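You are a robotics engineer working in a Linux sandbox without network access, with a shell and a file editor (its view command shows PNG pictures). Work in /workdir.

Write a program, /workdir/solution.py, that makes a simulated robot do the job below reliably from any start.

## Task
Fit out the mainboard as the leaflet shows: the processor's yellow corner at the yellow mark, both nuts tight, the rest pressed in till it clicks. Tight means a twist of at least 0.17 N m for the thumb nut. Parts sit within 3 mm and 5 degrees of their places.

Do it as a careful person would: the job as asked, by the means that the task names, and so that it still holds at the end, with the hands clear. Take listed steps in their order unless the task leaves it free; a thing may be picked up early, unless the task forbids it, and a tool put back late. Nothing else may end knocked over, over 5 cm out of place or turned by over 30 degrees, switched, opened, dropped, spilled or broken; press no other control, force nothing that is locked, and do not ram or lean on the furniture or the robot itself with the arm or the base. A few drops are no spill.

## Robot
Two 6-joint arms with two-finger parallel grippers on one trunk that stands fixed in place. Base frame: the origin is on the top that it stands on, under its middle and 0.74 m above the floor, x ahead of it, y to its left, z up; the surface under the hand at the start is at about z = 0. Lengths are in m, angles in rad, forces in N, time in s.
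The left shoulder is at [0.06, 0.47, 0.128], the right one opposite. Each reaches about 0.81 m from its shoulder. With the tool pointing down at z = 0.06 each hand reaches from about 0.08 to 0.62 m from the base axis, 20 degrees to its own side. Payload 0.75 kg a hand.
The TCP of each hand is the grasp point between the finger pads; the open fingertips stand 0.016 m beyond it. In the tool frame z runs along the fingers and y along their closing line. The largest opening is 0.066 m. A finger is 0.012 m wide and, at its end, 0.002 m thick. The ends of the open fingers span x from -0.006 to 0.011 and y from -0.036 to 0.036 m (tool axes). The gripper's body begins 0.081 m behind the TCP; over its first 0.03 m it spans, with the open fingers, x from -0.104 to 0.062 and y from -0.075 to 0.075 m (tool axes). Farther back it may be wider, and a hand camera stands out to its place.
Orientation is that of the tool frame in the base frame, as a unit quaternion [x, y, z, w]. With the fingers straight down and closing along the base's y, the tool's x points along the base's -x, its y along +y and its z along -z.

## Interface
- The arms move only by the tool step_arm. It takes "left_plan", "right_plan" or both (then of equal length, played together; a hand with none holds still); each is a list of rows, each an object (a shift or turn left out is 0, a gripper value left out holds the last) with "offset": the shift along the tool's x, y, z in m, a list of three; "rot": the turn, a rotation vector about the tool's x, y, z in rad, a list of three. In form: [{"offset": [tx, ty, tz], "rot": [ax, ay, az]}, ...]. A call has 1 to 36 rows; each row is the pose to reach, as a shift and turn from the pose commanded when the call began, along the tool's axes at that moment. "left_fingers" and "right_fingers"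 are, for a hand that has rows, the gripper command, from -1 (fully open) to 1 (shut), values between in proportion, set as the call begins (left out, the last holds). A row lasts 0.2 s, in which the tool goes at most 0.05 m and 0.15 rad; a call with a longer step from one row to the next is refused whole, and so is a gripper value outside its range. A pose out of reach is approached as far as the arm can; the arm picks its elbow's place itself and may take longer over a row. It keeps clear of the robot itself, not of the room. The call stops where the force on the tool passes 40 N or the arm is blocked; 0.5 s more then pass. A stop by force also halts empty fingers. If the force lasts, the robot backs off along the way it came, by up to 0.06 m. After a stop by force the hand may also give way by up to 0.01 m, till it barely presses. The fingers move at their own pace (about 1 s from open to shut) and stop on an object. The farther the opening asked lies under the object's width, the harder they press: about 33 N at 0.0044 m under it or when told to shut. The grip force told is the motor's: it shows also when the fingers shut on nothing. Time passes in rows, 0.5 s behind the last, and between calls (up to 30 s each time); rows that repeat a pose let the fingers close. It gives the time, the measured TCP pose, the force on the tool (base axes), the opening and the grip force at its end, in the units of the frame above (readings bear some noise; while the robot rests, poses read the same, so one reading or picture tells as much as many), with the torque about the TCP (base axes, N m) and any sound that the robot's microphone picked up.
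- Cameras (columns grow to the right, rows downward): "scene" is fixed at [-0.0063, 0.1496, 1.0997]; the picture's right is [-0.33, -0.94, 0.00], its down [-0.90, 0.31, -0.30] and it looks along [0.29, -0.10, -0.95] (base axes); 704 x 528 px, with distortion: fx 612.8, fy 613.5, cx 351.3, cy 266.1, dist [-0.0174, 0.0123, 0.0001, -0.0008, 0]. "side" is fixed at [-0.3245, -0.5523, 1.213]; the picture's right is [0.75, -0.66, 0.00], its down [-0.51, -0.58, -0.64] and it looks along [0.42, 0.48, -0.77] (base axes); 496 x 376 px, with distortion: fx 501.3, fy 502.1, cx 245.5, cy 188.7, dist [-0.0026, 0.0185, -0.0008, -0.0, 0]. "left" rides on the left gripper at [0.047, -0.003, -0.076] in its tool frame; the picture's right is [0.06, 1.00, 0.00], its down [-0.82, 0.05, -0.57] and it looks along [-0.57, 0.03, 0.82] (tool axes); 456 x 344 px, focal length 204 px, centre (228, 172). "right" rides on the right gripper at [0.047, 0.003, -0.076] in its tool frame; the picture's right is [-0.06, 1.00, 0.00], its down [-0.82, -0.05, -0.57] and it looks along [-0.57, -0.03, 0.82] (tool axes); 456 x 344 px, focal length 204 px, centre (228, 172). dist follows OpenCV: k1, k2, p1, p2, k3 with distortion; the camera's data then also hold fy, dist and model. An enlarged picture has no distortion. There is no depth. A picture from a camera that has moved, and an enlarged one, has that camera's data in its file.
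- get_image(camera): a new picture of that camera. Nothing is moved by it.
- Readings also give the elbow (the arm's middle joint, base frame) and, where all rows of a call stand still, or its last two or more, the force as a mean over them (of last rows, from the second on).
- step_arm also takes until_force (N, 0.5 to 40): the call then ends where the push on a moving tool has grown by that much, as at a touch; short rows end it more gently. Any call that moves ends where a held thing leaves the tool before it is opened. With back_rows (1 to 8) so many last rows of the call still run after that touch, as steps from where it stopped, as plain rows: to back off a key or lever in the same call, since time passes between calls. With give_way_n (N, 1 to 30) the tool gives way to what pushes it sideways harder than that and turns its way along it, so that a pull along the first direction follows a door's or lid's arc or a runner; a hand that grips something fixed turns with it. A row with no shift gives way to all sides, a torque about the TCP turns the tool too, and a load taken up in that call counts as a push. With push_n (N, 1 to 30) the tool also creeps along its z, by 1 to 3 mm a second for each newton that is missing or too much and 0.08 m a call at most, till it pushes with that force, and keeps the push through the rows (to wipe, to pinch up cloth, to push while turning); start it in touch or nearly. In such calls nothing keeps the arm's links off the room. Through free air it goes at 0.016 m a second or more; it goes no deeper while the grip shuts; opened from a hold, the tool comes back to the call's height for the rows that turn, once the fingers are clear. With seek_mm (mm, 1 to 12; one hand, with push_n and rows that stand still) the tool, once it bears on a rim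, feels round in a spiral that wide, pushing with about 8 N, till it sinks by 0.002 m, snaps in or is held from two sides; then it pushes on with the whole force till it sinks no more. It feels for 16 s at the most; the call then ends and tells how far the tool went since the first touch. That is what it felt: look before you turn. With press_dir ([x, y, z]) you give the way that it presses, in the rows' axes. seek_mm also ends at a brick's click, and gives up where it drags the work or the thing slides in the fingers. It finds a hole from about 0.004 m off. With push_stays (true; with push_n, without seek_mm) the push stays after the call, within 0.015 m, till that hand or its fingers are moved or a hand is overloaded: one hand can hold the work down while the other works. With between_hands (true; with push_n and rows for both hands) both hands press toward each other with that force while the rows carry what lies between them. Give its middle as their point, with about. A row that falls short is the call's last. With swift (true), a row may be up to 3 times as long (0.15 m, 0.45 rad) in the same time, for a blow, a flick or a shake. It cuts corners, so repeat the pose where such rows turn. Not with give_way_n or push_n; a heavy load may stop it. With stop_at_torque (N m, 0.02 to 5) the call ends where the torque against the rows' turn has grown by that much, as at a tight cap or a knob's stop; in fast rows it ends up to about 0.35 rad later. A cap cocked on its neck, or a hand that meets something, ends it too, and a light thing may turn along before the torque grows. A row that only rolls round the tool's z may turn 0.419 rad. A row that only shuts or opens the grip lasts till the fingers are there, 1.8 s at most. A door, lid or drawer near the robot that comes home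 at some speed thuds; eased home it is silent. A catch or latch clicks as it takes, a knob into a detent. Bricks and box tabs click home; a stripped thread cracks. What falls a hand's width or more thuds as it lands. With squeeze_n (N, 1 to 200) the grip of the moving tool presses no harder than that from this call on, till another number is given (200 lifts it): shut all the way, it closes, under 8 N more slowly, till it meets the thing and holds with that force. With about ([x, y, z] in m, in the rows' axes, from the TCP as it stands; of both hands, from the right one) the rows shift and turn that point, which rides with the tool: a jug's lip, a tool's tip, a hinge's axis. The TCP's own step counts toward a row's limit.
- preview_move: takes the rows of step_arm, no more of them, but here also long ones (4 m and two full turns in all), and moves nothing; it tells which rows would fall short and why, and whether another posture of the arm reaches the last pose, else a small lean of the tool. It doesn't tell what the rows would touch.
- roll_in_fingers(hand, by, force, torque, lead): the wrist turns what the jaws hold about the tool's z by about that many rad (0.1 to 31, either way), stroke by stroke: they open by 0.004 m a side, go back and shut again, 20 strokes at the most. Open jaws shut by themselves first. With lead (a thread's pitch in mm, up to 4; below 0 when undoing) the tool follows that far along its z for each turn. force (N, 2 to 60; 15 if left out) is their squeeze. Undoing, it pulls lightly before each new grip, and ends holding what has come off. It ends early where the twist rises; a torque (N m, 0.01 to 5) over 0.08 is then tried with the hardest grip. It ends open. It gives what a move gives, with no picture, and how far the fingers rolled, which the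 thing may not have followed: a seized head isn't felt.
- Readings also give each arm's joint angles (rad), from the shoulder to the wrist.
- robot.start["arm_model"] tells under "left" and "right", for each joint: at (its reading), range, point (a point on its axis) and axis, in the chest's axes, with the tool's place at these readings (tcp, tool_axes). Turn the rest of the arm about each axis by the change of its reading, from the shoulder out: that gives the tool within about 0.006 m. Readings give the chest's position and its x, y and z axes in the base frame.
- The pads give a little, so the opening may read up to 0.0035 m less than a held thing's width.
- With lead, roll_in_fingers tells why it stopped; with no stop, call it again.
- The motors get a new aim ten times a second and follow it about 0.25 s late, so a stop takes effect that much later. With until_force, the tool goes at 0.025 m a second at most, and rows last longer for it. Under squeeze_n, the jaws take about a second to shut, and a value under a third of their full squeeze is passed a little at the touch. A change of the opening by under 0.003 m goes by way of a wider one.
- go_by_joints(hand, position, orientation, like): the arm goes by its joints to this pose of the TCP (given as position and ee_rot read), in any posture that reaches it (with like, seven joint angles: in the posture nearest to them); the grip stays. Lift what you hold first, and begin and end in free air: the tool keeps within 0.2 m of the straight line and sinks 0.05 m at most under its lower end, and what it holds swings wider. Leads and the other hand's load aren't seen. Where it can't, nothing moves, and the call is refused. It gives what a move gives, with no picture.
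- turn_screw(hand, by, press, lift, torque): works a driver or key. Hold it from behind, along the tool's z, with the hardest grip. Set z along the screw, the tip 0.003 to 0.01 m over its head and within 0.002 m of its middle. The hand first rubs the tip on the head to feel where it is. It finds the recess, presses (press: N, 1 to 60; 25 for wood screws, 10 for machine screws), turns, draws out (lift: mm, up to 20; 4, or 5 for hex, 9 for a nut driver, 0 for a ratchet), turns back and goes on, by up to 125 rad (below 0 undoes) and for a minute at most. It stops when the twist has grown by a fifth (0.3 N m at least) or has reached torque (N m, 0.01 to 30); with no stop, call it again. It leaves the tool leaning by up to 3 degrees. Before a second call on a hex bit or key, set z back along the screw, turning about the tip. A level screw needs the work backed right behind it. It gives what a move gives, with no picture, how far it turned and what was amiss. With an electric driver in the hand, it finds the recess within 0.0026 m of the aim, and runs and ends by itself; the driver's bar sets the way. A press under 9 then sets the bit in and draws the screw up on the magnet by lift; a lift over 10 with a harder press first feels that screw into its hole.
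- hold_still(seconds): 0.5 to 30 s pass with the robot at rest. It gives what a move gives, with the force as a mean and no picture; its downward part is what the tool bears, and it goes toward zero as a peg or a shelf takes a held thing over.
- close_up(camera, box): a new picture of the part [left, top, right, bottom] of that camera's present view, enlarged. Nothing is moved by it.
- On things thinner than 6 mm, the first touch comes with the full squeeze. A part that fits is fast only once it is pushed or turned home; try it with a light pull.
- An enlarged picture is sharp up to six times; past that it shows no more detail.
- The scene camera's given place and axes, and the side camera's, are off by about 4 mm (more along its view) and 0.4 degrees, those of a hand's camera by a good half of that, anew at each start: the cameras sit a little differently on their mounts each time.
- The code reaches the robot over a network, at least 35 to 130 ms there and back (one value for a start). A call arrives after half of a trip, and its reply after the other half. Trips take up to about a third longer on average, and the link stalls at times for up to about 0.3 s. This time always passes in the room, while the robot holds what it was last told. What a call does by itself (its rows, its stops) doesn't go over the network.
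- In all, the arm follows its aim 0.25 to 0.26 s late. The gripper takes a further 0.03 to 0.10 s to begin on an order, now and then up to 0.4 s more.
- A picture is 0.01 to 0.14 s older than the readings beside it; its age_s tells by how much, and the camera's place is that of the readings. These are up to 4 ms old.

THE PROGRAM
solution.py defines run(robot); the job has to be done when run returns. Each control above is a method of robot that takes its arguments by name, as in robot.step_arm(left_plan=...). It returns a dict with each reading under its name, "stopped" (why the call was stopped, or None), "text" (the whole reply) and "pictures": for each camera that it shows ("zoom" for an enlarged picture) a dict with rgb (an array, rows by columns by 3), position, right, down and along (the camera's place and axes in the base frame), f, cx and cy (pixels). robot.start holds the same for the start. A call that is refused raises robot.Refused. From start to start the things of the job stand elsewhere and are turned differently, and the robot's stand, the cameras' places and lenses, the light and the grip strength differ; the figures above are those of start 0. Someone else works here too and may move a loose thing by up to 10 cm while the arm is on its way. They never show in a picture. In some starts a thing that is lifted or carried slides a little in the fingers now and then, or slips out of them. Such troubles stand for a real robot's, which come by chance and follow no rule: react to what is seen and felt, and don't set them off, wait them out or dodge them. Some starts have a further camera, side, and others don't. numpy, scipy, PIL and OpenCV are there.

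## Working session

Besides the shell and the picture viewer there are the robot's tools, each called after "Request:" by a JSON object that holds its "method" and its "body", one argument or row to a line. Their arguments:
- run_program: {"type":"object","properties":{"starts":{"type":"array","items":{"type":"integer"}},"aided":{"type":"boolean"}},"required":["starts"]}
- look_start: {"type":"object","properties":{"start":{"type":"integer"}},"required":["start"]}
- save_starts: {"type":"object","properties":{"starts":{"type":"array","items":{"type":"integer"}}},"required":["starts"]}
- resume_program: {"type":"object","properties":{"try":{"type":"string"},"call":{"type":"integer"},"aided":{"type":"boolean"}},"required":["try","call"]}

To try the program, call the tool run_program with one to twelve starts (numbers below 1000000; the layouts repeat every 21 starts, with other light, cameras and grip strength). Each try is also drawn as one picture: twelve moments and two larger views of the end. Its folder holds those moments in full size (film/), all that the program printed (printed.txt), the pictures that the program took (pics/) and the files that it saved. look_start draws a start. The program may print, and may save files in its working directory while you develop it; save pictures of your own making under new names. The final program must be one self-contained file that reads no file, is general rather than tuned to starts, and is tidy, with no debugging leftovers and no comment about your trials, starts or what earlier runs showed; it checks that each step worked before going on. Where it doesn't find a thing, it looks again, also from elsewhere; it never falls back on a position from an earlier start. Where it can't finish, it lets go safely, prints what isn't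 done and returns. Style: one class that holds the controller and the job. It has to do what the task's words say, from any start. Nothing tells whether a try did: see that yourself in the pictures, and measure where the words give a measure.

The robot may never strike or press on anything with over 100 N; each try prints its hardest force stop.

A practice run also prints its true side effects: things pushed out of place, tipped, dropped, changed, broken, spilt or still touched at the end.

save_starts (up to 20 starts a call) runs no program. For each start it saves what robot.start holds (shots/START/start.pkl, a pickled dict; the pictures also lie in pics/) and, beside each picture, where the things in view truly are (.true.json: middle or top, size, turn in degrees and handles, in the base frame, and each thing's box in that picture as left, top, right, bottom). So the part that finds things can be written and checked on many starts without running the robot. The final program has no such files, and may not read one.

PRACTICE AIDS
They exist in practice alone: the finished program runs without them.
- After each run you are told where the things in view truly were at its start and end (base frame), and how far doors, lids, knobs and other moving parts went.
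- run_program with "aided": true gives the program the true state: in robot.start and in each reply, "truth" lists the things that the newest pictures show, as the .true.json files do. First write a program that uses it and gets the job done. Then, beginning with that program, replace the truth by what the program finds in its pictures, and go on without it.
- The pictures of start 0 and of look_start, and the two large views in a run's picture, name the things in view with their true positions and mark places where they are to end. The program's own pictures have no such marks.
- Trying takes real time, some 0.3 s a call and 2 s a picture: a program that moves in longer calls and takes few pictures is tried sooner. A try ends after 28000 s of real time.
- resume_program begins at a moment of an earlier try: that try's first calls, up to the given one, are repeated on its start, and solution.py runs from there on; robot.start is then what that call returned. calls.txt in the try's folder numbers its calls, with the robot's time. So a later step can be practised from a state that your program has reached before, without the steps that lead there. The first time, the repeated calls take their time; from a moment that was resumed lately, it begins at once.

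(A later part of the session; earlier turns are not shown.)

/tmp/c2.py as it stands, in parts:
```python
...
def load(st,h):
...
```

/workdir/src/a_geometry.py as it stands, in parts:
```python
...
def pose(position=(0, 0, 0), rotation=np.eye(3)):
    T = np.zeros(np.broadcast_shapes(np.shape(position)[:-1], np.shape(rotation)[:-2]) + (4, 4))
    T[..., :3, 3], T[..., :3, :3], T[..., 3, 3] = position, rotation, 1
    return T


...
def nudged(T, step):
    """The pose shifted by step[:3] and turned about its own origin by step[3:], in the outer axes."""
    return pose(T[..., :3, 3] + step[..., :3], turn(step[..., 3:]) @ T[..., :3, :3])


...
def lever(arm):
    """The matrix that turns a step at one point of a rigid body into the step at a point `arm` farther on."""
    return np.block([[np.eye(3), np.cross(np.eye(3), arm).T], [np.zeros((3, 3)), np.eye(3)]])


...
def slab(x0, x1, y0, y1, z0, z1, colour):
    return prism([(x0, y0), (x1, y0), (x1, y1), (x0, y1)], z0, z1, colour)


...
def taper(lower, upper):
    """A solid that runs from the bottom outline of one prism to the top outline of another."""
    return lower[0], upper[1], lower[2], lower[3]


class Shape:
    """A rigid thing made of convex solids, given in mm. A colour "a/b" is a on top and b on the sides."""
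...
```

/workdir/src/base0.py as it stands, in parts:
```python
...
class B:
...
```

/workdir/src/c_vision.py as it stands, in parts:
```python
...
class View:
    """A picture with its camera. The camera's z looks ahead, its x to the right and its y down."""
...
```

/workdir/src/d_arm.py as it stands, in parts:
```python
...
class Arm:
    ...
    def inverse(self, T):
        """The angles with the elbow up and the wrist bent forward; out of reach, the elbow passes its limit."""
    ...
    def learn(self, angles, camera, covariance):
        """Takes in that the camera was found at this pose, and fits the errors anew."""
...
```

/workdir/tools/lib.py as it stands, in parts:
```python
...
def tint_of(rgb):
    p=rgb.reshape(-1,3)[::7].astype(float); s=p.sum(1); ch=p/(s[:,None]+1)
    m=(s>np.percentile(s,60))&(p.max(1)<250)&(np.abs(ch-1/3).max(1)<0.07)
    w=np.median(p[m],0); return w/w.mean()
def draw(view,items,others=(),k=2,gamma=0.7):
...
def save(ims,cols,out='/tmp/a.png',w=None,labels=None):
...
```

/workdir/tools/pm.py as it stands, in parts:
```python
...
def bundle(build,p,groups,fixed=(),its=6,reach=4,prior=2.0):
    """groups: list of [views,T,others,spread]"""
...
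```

View /tmp/a.png

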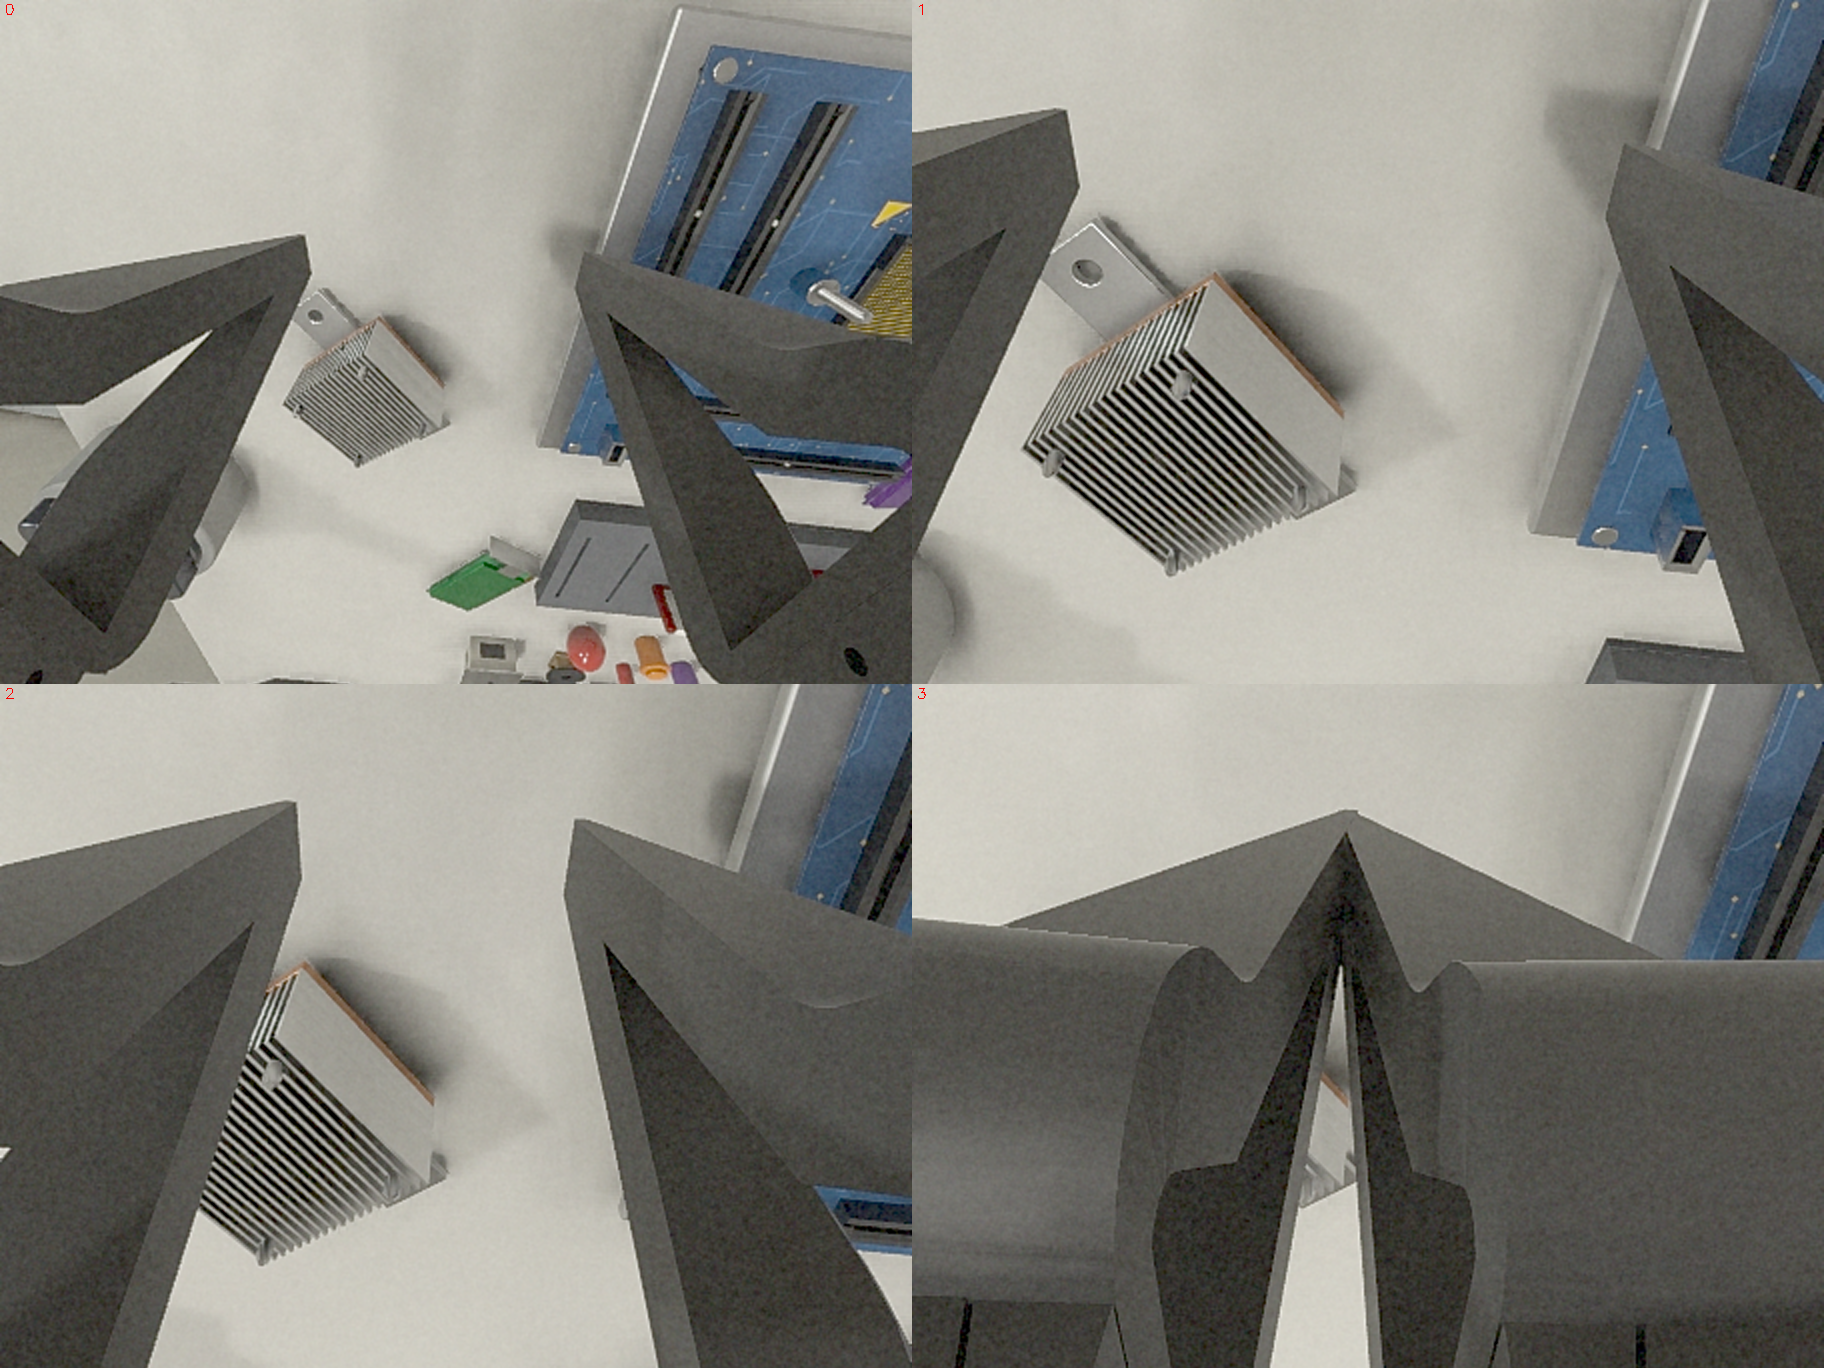

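```bash
cd /workdir/tools; cat > /tmp/t3.py <<'E'
import sys; sys.path.insert(0,'/workdir/tools')
from pm import *
import lib
p=dict(z=16,x0=-3,x1=6.5,y0=0,y1=1.5,X0=-16,X1=17,Y0=3.5,Y1=14)
def wedge(p,h=33):
    g=type('g',(),p); s=[]
    for a in SIDES: s.append(taper(slab(g.X0,g.X1,*sorted((a*(h+g.Y0),a*(h+g.Y1))),-20,-20,'black'),slab(g.x0,g.x1,*sorted((a*(h+g.y0),a*(h+g.y1))),g.z,g.z,'black')))
    return Shape(s)
CUT=Shape([slab(-30,35,-70,70,-22,-19.5,'hidden')][:0]+[slab(-30,30,*sorted((a*33,a*70)),-25,-17,'hidden') for a in SIDES])
Gs=[];AR={}
for st in(3,12,0,7):
    start,t,S=pickle.load(open(f'/workdir/runs/010_start{st}/shots.pkl','rb')); am,ch,B,out=pickle.load(open(f'/tmp/cal{st}.pkl','rb'))
    for h in('left','right'):
        A=Arm(h,start); A.DOUBT=A.DOUBT*np.r_[[2]*9,[3]*3,1,1,1]
        for o in out:
            if o['h']!=h or o['score']<.52: continue
            a=A.inverse(o['cam']@inv(A.mount)); L=lever(o['cam'][:3,3]-o['seen'][:3,3]); A.sightings.append((a,B@inv(o['seen'])@o['cam'],np.linalg.inv(L@o['cov']@L.T+A.NOISE)))
        x=A.sightings.pop(); A.learn(x[0],x[1],np.eye(6)); A.learn(x[0],x[1],np.eye(6)); V=[]
        for s in [s for s in S if s['h']==h][::6]:
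            v=View(s['pics'][0],tint_of(start['pictures'][h]['rgb'])); v.pose=nudged(A.mount,A.errors[9:]); V.append(v)
        sp=lever(-v.pose[:3,3])@np.linalg.cholesky(A.covariance[9:,9:]); Gs.append([V,np.eye(4),[(CUT,np.eye(4))],sp]); AR[st,h]=A
G0=[list(g) for g in Gs]
for k in range(3):
    p=bundle(wedge,p,Gs,its=3,reach=6 if k==0 else 3)
    E=np.array([gap(g[1],np.eye(4)) for g in Gs]); print(E*1e3)
    for g in Gs: g[1]=np.eye(4)
pickle.dump((p,AR),open('/tmp/w.pkl','wb'))
save([draw(Gs[i][0][0],[(wedge(p),Fit(Gs[i][0],wedge(p),np.eye(4),Gs[i][3],Gs[i][2]).pose)],Gs[i][2],k=2) for i in(0,3)],2,w=912)
E
OMP_NUM_THREADS=1 python3 /tmp/t3.py
```

```text
scores [0.68 0.39 0.61 0.45 0.63 0.59 0.66 0.65]
z=17.70?, x0=-2.66?, x1=7.75?, y0=-0.14?, y1=0.12?, X0=-14.06?, X1=15.12?, Y0=2.74?, Y1=17.18?
[[ 1.32 -0.68 -2.02  0.01 -1.28  1.99]
 [ 0.35 -0.09  1.23  0.11 -0.61 10.2 ]
 [ 0.31 -0.45 -0.62  0.1  -0.29  4.4 ]
 [ 1.88 -0.12 -1.77  0.65 -1.37  1.29]
 [ 1.83  0.56 -1.33 -0.17 -1.92 -2.54]
 [-0.01 -0.05 -3.35  0.25  0.21  2.81]
 [ 2.08 -0.47 -1.77  0.46 -2.13 -1.98]
 [ 1.34  1.02 -1.47  0.6  -1.69 -5.  ]]
scores [0.71 0.39 0.65 0.32 0.25 0.6  0.46 0.51]
z=17.49?, x0=-2.46?, x1=7.93?, y0=-0.26?, y1=-0.02?, X0=-14.12?, X1=15.24?, Y0=2.46?, Y1=16.97?
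[[  1.64  -0.66  -3.24  -0.12  -1.74   4.76]
 [  0.2   -0.18   0.54  -0.06  -0.29  17.11]
 [  0.63  -0.53  -2.16   0.09  -0.81   3.58]
 [  0.69  -0.75  -0.96   0.2   -0.42  18.13]
 [  0.71   0.24  -1.43  -0.49  -0.69  24.84]
 [  0.23  -0.06  -4.25   0.38  -0.27   1.36]
 [  0.65   0.33   0.08   0.06  -0.63 -20.31]
 [  0.55   0.     0.74   0.56  -1.04 -11.34]]
scores [0.72 0.4  0.65 0.35 0.28 0.59 0.49 0.51]
z=18.66?, x0=-3.42?, x1=7.38?, y0=0.71?, y1=0.21?, X0=-14.61?, X1=14.93?, Y0=3.03?, Y1=17.87?
[[  1.15  -0.52  -1.66   0.05  -1.35   6.63]
 [ -0.     0.03   1.74  -0.16  -0.18  17.06]
 [  0.19  -0.5   -0.83   0.11  -0.4    3.21]
 [  0.81  -0.32  -0.78   0.02  -0.6   18.61]
 [  0.61   0.54  -0.3   -0.37  -0.71  27.69]
 [ -0.16  -0.07  -2.62   0.15   0.05   1.41]
 [  0.63  -0.02   0.52   0.3   -0.7  -21.64]
 [  0.37   0.12   1.79   0.42  -0.92 -10.57]]
```

View /tmp/a.png

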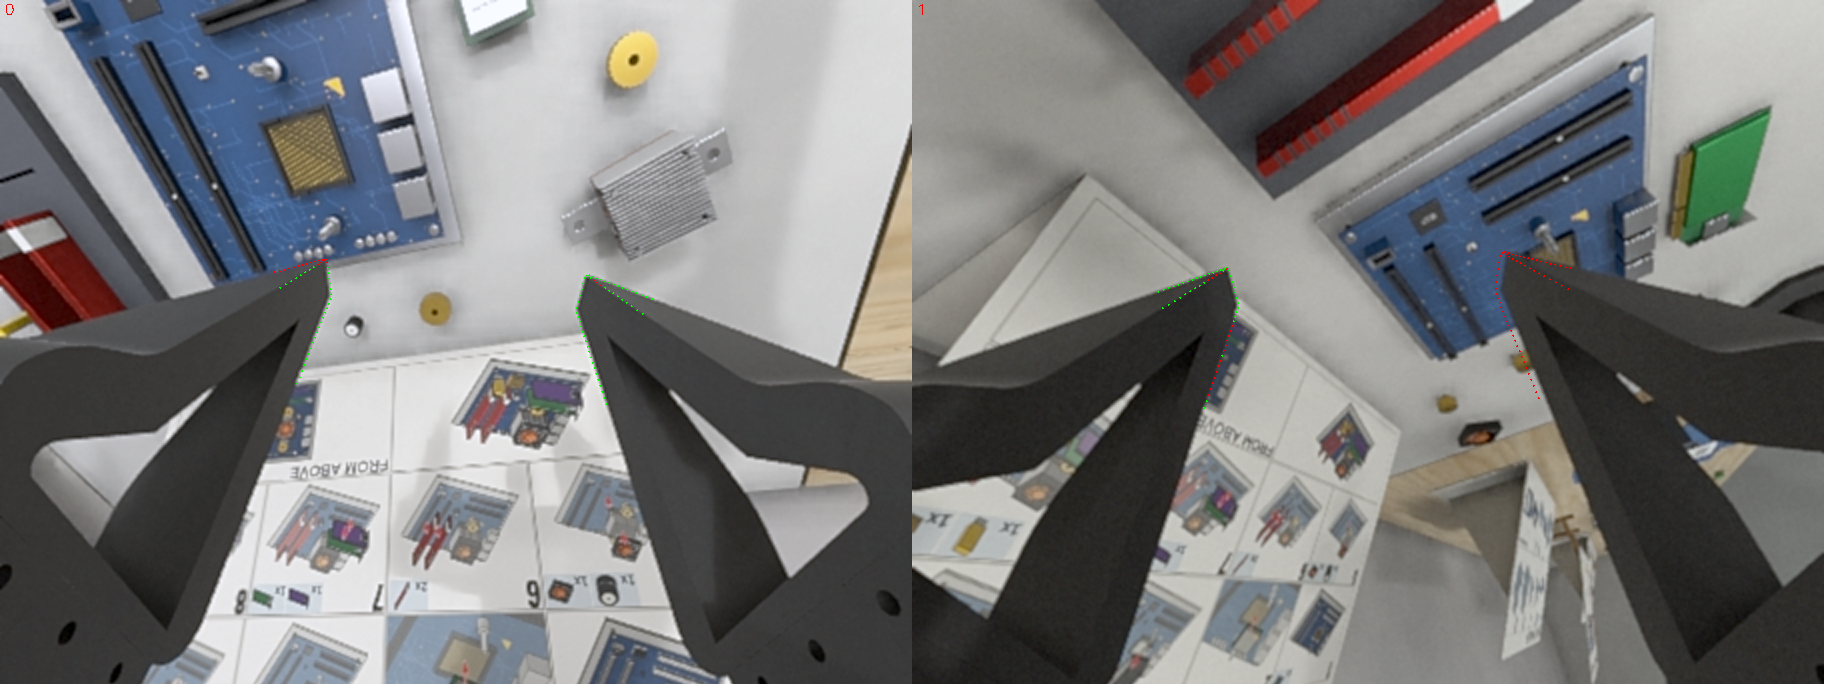

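```bash
cd /workdir; ls; ls src tools runs; wc -l src/*.py
```

```text
pics
runs
shots
solution.py
src
start0
tools
runs:
002_start0
003_start1
004_start1
005_start11
005_start12
005_start2
005_start4
005_start9
006_start1
006_start3
007_start12
007_start3
007_start7
008_start7
009_start7
010_start0
010_start12
010_start3
010_start7

src:
a_geometry.py
b_models.py
base0.py
c_vision.py
d_arm.py
kin0.py

tools:
fix.pkl
lay.py
lib.py
mont.py
parts.py
plot.py
pm.py
rect.py
sh.py
  182 src/a_geometry.py
   74 src/b_models.py
   30 src/base0.py
  181 src/c_vision.py
   97 src/d_arm.py
   25 src/kin0.py
  589 total
```

```bash
cd /workdir; cat src/a_geometry.py src/b_models.py
```

```text
import cv2
import numpy as np
from scipy.spatial.transform import Rotation

MM = 1e-3
DEG = np.pi / 180
UP = np.array([0.0, 0.0, 1.0])


# ---------------------------------------------------------------- rigid poses

def turn(vector):
    return Rotation.from_rotvec(vector).as_matrix()


def pose(position=(0, 0, 0), rotation=np.eye(3)):
    T = np.zeros(np.broadcast_shapes(np.shape(position)[:-1], np.shape(rotation)[:-2]) + (4, 4))
    T[..., :3, 3], T[..., :3, :3], T[..., 3, 3] = position, rotation, 1
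    return T


def flat_pose(x, y, z=0.0, yaw=0.0):
    return pose((x, y, z), turn(UP * yaw))


def inv(T):
    back = np.swapaxes(T[..., :3, :3], -1, -2)
    return pose(-(back @ T[..., :3, 3:])[..., 0], back)


def apply(T, points):
    return np.asarray(points) @ T[:3, :3].T + T[:3, 3]


def shifted(T, vector):
    return pose(T[..., :3, 3] + vector, T[..., :3, :3])


def nudged(T, step):
    """The pose shifted by step[:3] and turned about its own origin by step[3:], in the outer axes."""
    return pose(T[..., :3, 3] + step[..., :3], turn(step[..., 3:]) @ T[..., :3, :3])


def gap(A, B):
    """The step for which nudged(B, step) is A."""
    angle = Rotation.from_matrix(A[..., :3, :3] @ np.swapaxes(B[..., :3, :3], -1, -2)).as_rotvec()
    return np.concatenate([A[..., :3, 3] - B[..., :3, 3], angle], -1)


def lever(arm):
    """The matrix that turns a step at one point of a rigid body into the step at a point `arm` farther on."""
    return np.block([[np.eye(3), np.cross(np.eye(3), arm).T], [np.zeros((3, 3)), np.eye(3)]])


def yaw_of(T):
    return np.arctan2(T[1, 0], T[0, 0])


def norm(v):
    return np.linalg.norm(v, axis=-1)


# ---------------------------------------------------------------- shapes

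# Colour as seen beside a table of brightness 200, and how far the log of the brightness may stray.
COLOURS = {
    "table": ((200, 200, 200), 0.3), "white": ((190, 190, 190), 0.5), "metal": ((125, 125, 125), 0.65),
    "black": ((44, 44, 45), 0.5), "foam": ((62, 62, 68), 0.45), "blue": ((44, 70, 111), 0.35),
    "gold": ((135, 107, 39), 0.55), "yellow": ((205, 168, 38), 0.55), "orange": ((190, 96, 36), 0.6),
    "red": ((85, 15, 12), 0.65), "green": ((28, 110, 46), 0.55), "moss": ((42, 88, 56), 0.5),
    "purple": ((85, 44, 128), 0.55), "copper": ((125, 84, 52), 0.5), "pins": ((96, 80, 44), 0.5),
    "bore": ((48, 30, 8), 0.7), "navy": ((14, 17, 25), 0.55), "mirror": ((27, 46, 76), 0.5),
    "hidden": ((0, 0, 0), 9.0),
}
COLOUR_ID = {name: i for i, name in enumerate(COLOURS)}
TABLE, HIDDEN = COLOUR_ID["table"], COLOUR_ID["hidden"]


def prism(outline, z0, z1, colour, smooth=False):
    outline = np.asarray(outline, float)
    return np.c_[outline, np.full(len(outline), z0)], np.c_[outline, np.full(len(outline), z1)], colour, smooth


def slab(x0, x1, y0, y1, z0, z1, colour):
    return prism([(x0, y0), (x1, y0), (x1, y1), (x0, y1)], z0, z1, colour)


def block(x, y, width, depth, z0, z1, colour):
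    return slab(x - width / 2, x + width / 2, y - depth / 2, y + depth / 2, z0, z1, colour)


def disc(x, y, radius, z0, z1, colour, sides=16):
    a = np.arange(sides) * 2 * np.pi / sides
    r = radius * (1 + 3.3 / sides ** 2)
    return prism(np.c_[x + r * np.cos(a), y + r * np.sin(a)], z0, z1, colour, True)


def taper(lower, upper):
    """A solid that runs from the bottom outline of one prism to the top outline of another."""
    return lower[0], upper[1], lower[2], lower[3]


class Shape:
    """A rigid thing made of convex solids, given in mm. A colour "a/b" is a on top and b on the sides."""

    def __init__(self, solids):
        corners, planes, self.first, edges, colours = [], [], [], [], []
        for low, high, colour, smooth in solids:
            n, v, p = len(low), len(corners), len(planes)
            low, high = low * MM, high * MM
            corners += [*low, *high]
            sides = np.cross(np.roll(low, -1, 0) - low, high - low)
            normals = np.vstack([sides / norm(sides)[:, None], -UP, UP])
            planes += list(np.c_[normals, np.sum(normals * np.vstack([low, low[0], high[0]]), 1)])
            self.first.append(p)
            top, _, side = colour.partition("/")
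            colours += [COLOUR_ID[side or top]] * (n + 1) + [COLOUR_ID[top]]
            for i in range(n):
                j = (i + 1) % n
                edges += [(v + i, v + j, p + i, p + n, 0), (v + n + i, v + n + j, p + i, p + n + 1, 0),
                          (v + j, v + n + j, p + i, p + j, smooth)]
        self.solids = solids
        self.corners, self.planes = np.array(corners), np.array(planes)
        self.edges, self.colours = np.array(edges, int), np.array(colours)
        self.last = self.first[1:] + [len(planes)]
        self.bounds = np.array([(np.vstack(s[:2]).min(0), np.vstack(s[:2]).max(0)) for s in solids]) * MM
        self.low, self.high = self.corners.min(0), self.corners.max(0)
        self.middle = (self.low + self.high) / 2

    def cast(self, origin, rays):
        """How far along each ray the shape is first met, and on which of its planes."""
        far, which = np.full(len(rays), np.inf), np.zeros(len(rays), int)
        towards = self.bounds.mean(1) - origin
        reach = norm(self.bounds[:, 1] - self.bounds[:, 0]) / 2
        near = (towards @ (rays / norm(rays)[:, None]).T) ** 2 > (norm(towards) ** 2 - reach ** 2)[:, None]
        room = self.planes[:, 3] - self.planes[:, :3] @ origin
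        for mask, a, b in zip(near, self.first, self.last):
            i = np.flatnonzero(mask)
            if not len(i):
                continue
            slope = rays[i] @ self.planes[a:b, :3].T + 1e-12
            t = room[a:b] / slope
            enter = np.where(slope < 0, t, -np.inf)
            start = enter.max(1)
            hit = (start < np.where(slope > 0, t, np.inf).min(1)) & (start > 0) & (start < far[i])
            far[i[hit]], which[i[hit]] = start[hit], a + enter[hit].argmax(1)
        return far, which

    def distance(self, points, limit):
        """The least distance from the points to the shape (a lower bound), or the limit if that is less."""
        points = points[np.all((points > self.low - limit) & (points < self.high + limit), 1)]
        if len(points):
            boxed = norm(np.maximum(np.maximum(self.bounds[:, 0] - points[:, None],
                                               points[:, None] - self.bounds[:, 1]), 0))
            for k in np.flatnonzero(boxed.min(0) < limit):
                near = boxed[:, k] < limit
                planes = self.planes[self.first[k]:self.last[k]]
                beyond = (points[near] @ planes[:, :3].T - planes[:, 3]).max(1)
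                limit = np.where(beyond > 0, np.maximum(beyond, boxed[near, k]), beyond).min(initial=limit)
        return limit

    def skin(self, spacing):
        """Points on the sides of the solids, at most `spacing` mm apart."""
        points = []
        for low, high, _, _ in self.solids:
            for share in np.linspace(0, 1, 2 + int(norm(high - low).max() / spacing)):
                ring = low + (high - low) * share
                for a, b in zip(ring, np.roll(ring, -1, 0)):
                    points += list(np.linspace(a, b, 1 + int(norm(b - a) / spacing), endpoint=False))
        return np.array(points) * MM


def cast(things, origin, rays):
    """Distance, colour, normal and number of what each ray meets first among (shape, pose) pairs."""
    far, colour = np.full(len(rays), np.inf), np.full(len(rays), TABLE)
    normal, number = np.zeros((len(rays), 3)), np.full(len(rays), -1)
    for k, (shape, T) in enumerate(things):
        t, which = shape.cast(apply(inv(T), origin), rays @ T[:3, :3])
        hit = t < far
        far[hit], colour[hit], number[hit] = t[hit], shape.colours[which[hit]], k
        normal[hit] = shape.planes[which[hit], :3] @ T[:3, :3].T
    return far, colour, normal, number


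# ---------------------------------------------------------------- the kit (mm)

SIDES = (-1, 1)


def board_solids():
    """The board on its rig; x and y run as on the leaflet's view from above."""
    solids = [block(0, 0, 200, 200, 0, 3.6, "white/metal"), block(0, 0, 180, 180, 14.4, 16, "blue"),
              block(-22, 22, 44.1, 44.1, 16, 18.8, "black/navy"), block(-22, 22, 34.9, 34.9, 18.8, 18.9, "pins"),
              prism([(-54, -10), (-44.9, -10), (-54, -0.9)], 16, 16.1, "yellow"),
              block(37, -69, 19.8, 19.8, 16, 17.8, "black/navy"),
              block(73, -68, 16.7, 9.3, 16, 29, "metal/mirror"), block(73, -68, 14.4, 7, 29, 29.05, "navy"),
              block(21, -30, 4.8, 4.8, 16, 18.3, "white/metal"), disc(21, -30, 1, 18.3, 23.2, "gold", 6)]
    solids += [block(-80, y, 19.8, 20.8, 16, 31.6, "metal/mirror") for y in (5, 32, 59)]
    solids += [block(x, 18, 8.7, 135.7, 16, 22.9, "black/navy") for x in (45, 75)]
    solids += [block(-36, y, 87.7, 8.7, 16, 22.9, "black/navy") for y in (-48, -76)]
    for a in SIDES:
        solids += [disc(84 * a, 84 * b, 3.1, 16, 17.1, "metal", 12) for b in SIDES]
        solids += [disc(-22 + a * (11.5 + 7.5 * k), 81.1, 2.85, 16, 21.6, "metal/mirror", 8) for k in range(4)]
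        solids += [block(-22 + 21.05 * a, 22, 2, 44.1, 18.8, 21.7, "black/navy")]
        solids += [block(-22 + 15.5 * b, 22 + 21.05 * a, 13.1, 2, 18.8, 21.7, "black/navy") for b in SIDES]
        solids += [disc(-22, 22 + 43 * a, 5.4, 16, 26.6, "metal/mirror"),
                   disc(-22, 22 + 43 * a, 2.4, 26.6, 49.1, "metal", 12)]
    return solids


BOARD = Shape(board_solids())
HOLDER = Shape([block(0, 0, 119.8, 223.8, 0.6, 16, "foam"), block(46, 30, 13, 5.5, 16, 16.05, "navy")]
               + [block(0, y, 84, 3.25, 16, 16.05, "navy") for y in (-60, -100)]
               + [block(x, 30, 3.25, 132, 16, 16.05, "navy") for x in (-30, 10)])
REST = Shape([block(0, 0, 32, 24, -14, 0, "copper")])
PROCESSOR = Shape([block(0, 0, 37.6, 37.6, 0, 1.3, "moss"), block(0, 0, 29.9, 29.9, 1.3, 6, "metal"),
                   prism([(-14.9, -14.9), (-5.3, -14.9), (-14.9, -5.3)], 6, 6.05, "yellow")])
COOLER = Shape([block(0, 0, 52, 51.7, 3.5, 7.5, "copper"), block(0, 0, 52, 51.7, 7.5, 34.2, "metal"),
                block(0, 0, 21.7, 103.8, 1.5, 3.4, "metal")]
               + [disc(0, 43 * a, 3.5, 3.4, 3.45, "metal", 12) for a in SIDES]
               + [disc(20 * a, 20 * b, 1.3, 34.2, 41, "metal", 6) for a in SIDES for b in SIDES])
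NUT = Shape([disc(0, 0, 12.05, 5.4, 15.8, "gold", 24), disc(0, 0, 9, 0, 5.4, "gold"),
             disc(0, 0, 2.82, 15.8, 15.85, "bore", 12)])
FAN = Shape([block(0, 0, 49.8, 49.8, 0.1, 14.9, "black"), disc(0, 0, 9.75, 14.9, 15, "orange")]
            + [disc(20 * a, 20 * b, 2.3, 14.9, 14.95, "navy", 10) for a in SIDES for b in SIDES])
BEEPER = Shape([disc(0, 0, 6.8, 0, 12.5, "black", 20), disc(0, 0, 4.45, 12.5, 13.05, "white/black"),
                disc(0, 0, 1.08, 13.05, 13.1, "black", 8)])
SINK = Shape([block(0, 0, 27.9, 27.9, 0.2, 2.2, "black"), block(0, 0, 27.9, 27.9, 2.2, 4.7, "gold")]
             + [block((k - 3.5) * 3.79, 0, 1.47, 27.9, 4.7, 16.9, "gold") for k in range(8)])
MEMORY = Shape([block(0, 0, 6.7, 132, 6.3, 35.9, "red"), slab(-3.45, 3.45, -60.9, -46.9, 10, 36, "white"),
                block(0, 0, 1.3, 128, 0, 6.3, "gold")]
               + [block(0, 20.15 + 7 * k, 7.1, 2.1, 27.7, 36.1, "black") for k in range(6)])
STICK = Shape([block(0, 0, 17, 7.2, 11.5, 46.4, "yellow"), block(0, 0, 12, 4.5, 0, 11.5, "metal")])


def card_shape(board, shroud, port):
    return Shape([slab(-45.8, 45.8, -0.6, 0.6, 6.1, 50, board), slab(-27.6, 43.5, -4.05, 4.05, 6.4, 47.7, shroud),
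                  slab(-47.1, -45.9, -8, 8, 8.2, 56, "metal"), slab(-45.9, -30, -5.9, 5.9, 20.3, 36, port),
                  slab(-39.9, -11.5, -0.6, 0.6, 0, 6.1, "gold"), slab(-8.5, 39.9, -0.6, 0.6, 0, 6.1, "gold")])


NETWORK_CARD, SOUND_CARD = card_shape("moss", "green", "metal"), card_shape("purple", "purple", "black")

# Cross-sections of a finger in tool axes: z, the span in x, and the span in y beyond half the opening.
FINGER = [(-72, -20, 20, 7, 27), (-50, -28, 28, 6.7, 26), (-23, -18, 16.5, 4, 15), (16, -3, 6.5, 0, 1.5)]
HAND_BODY = Shape([slab(-18, 21, -75, 75, -98, -72, "hidden"), slab(40, 62, -12, 12, -96, -70, "hidden"),
                   slab(-112, 30, -26, 26, -138, -93, "hidden"), slab(-27, 27, -35, 35, -225, -138, "hidden")])


def fingers(opening, grow=0.0):
    solids, half = [], opening / MM / 2
    for side in SIDES:
        cuts = [slab(x0 - grow, x1 + grow, *sorted((side * (half + y0 - grow), side * (half + y1 + grow))),
                     z + grow * (z > 0), z + grow * (z > 0), "hidden") for z, x0, x1, y0, y1 in FINGER]
        solids += [taper(a, b) for a, b in zip(cuts, cuts[1:])]
    return Shape(solids)
```

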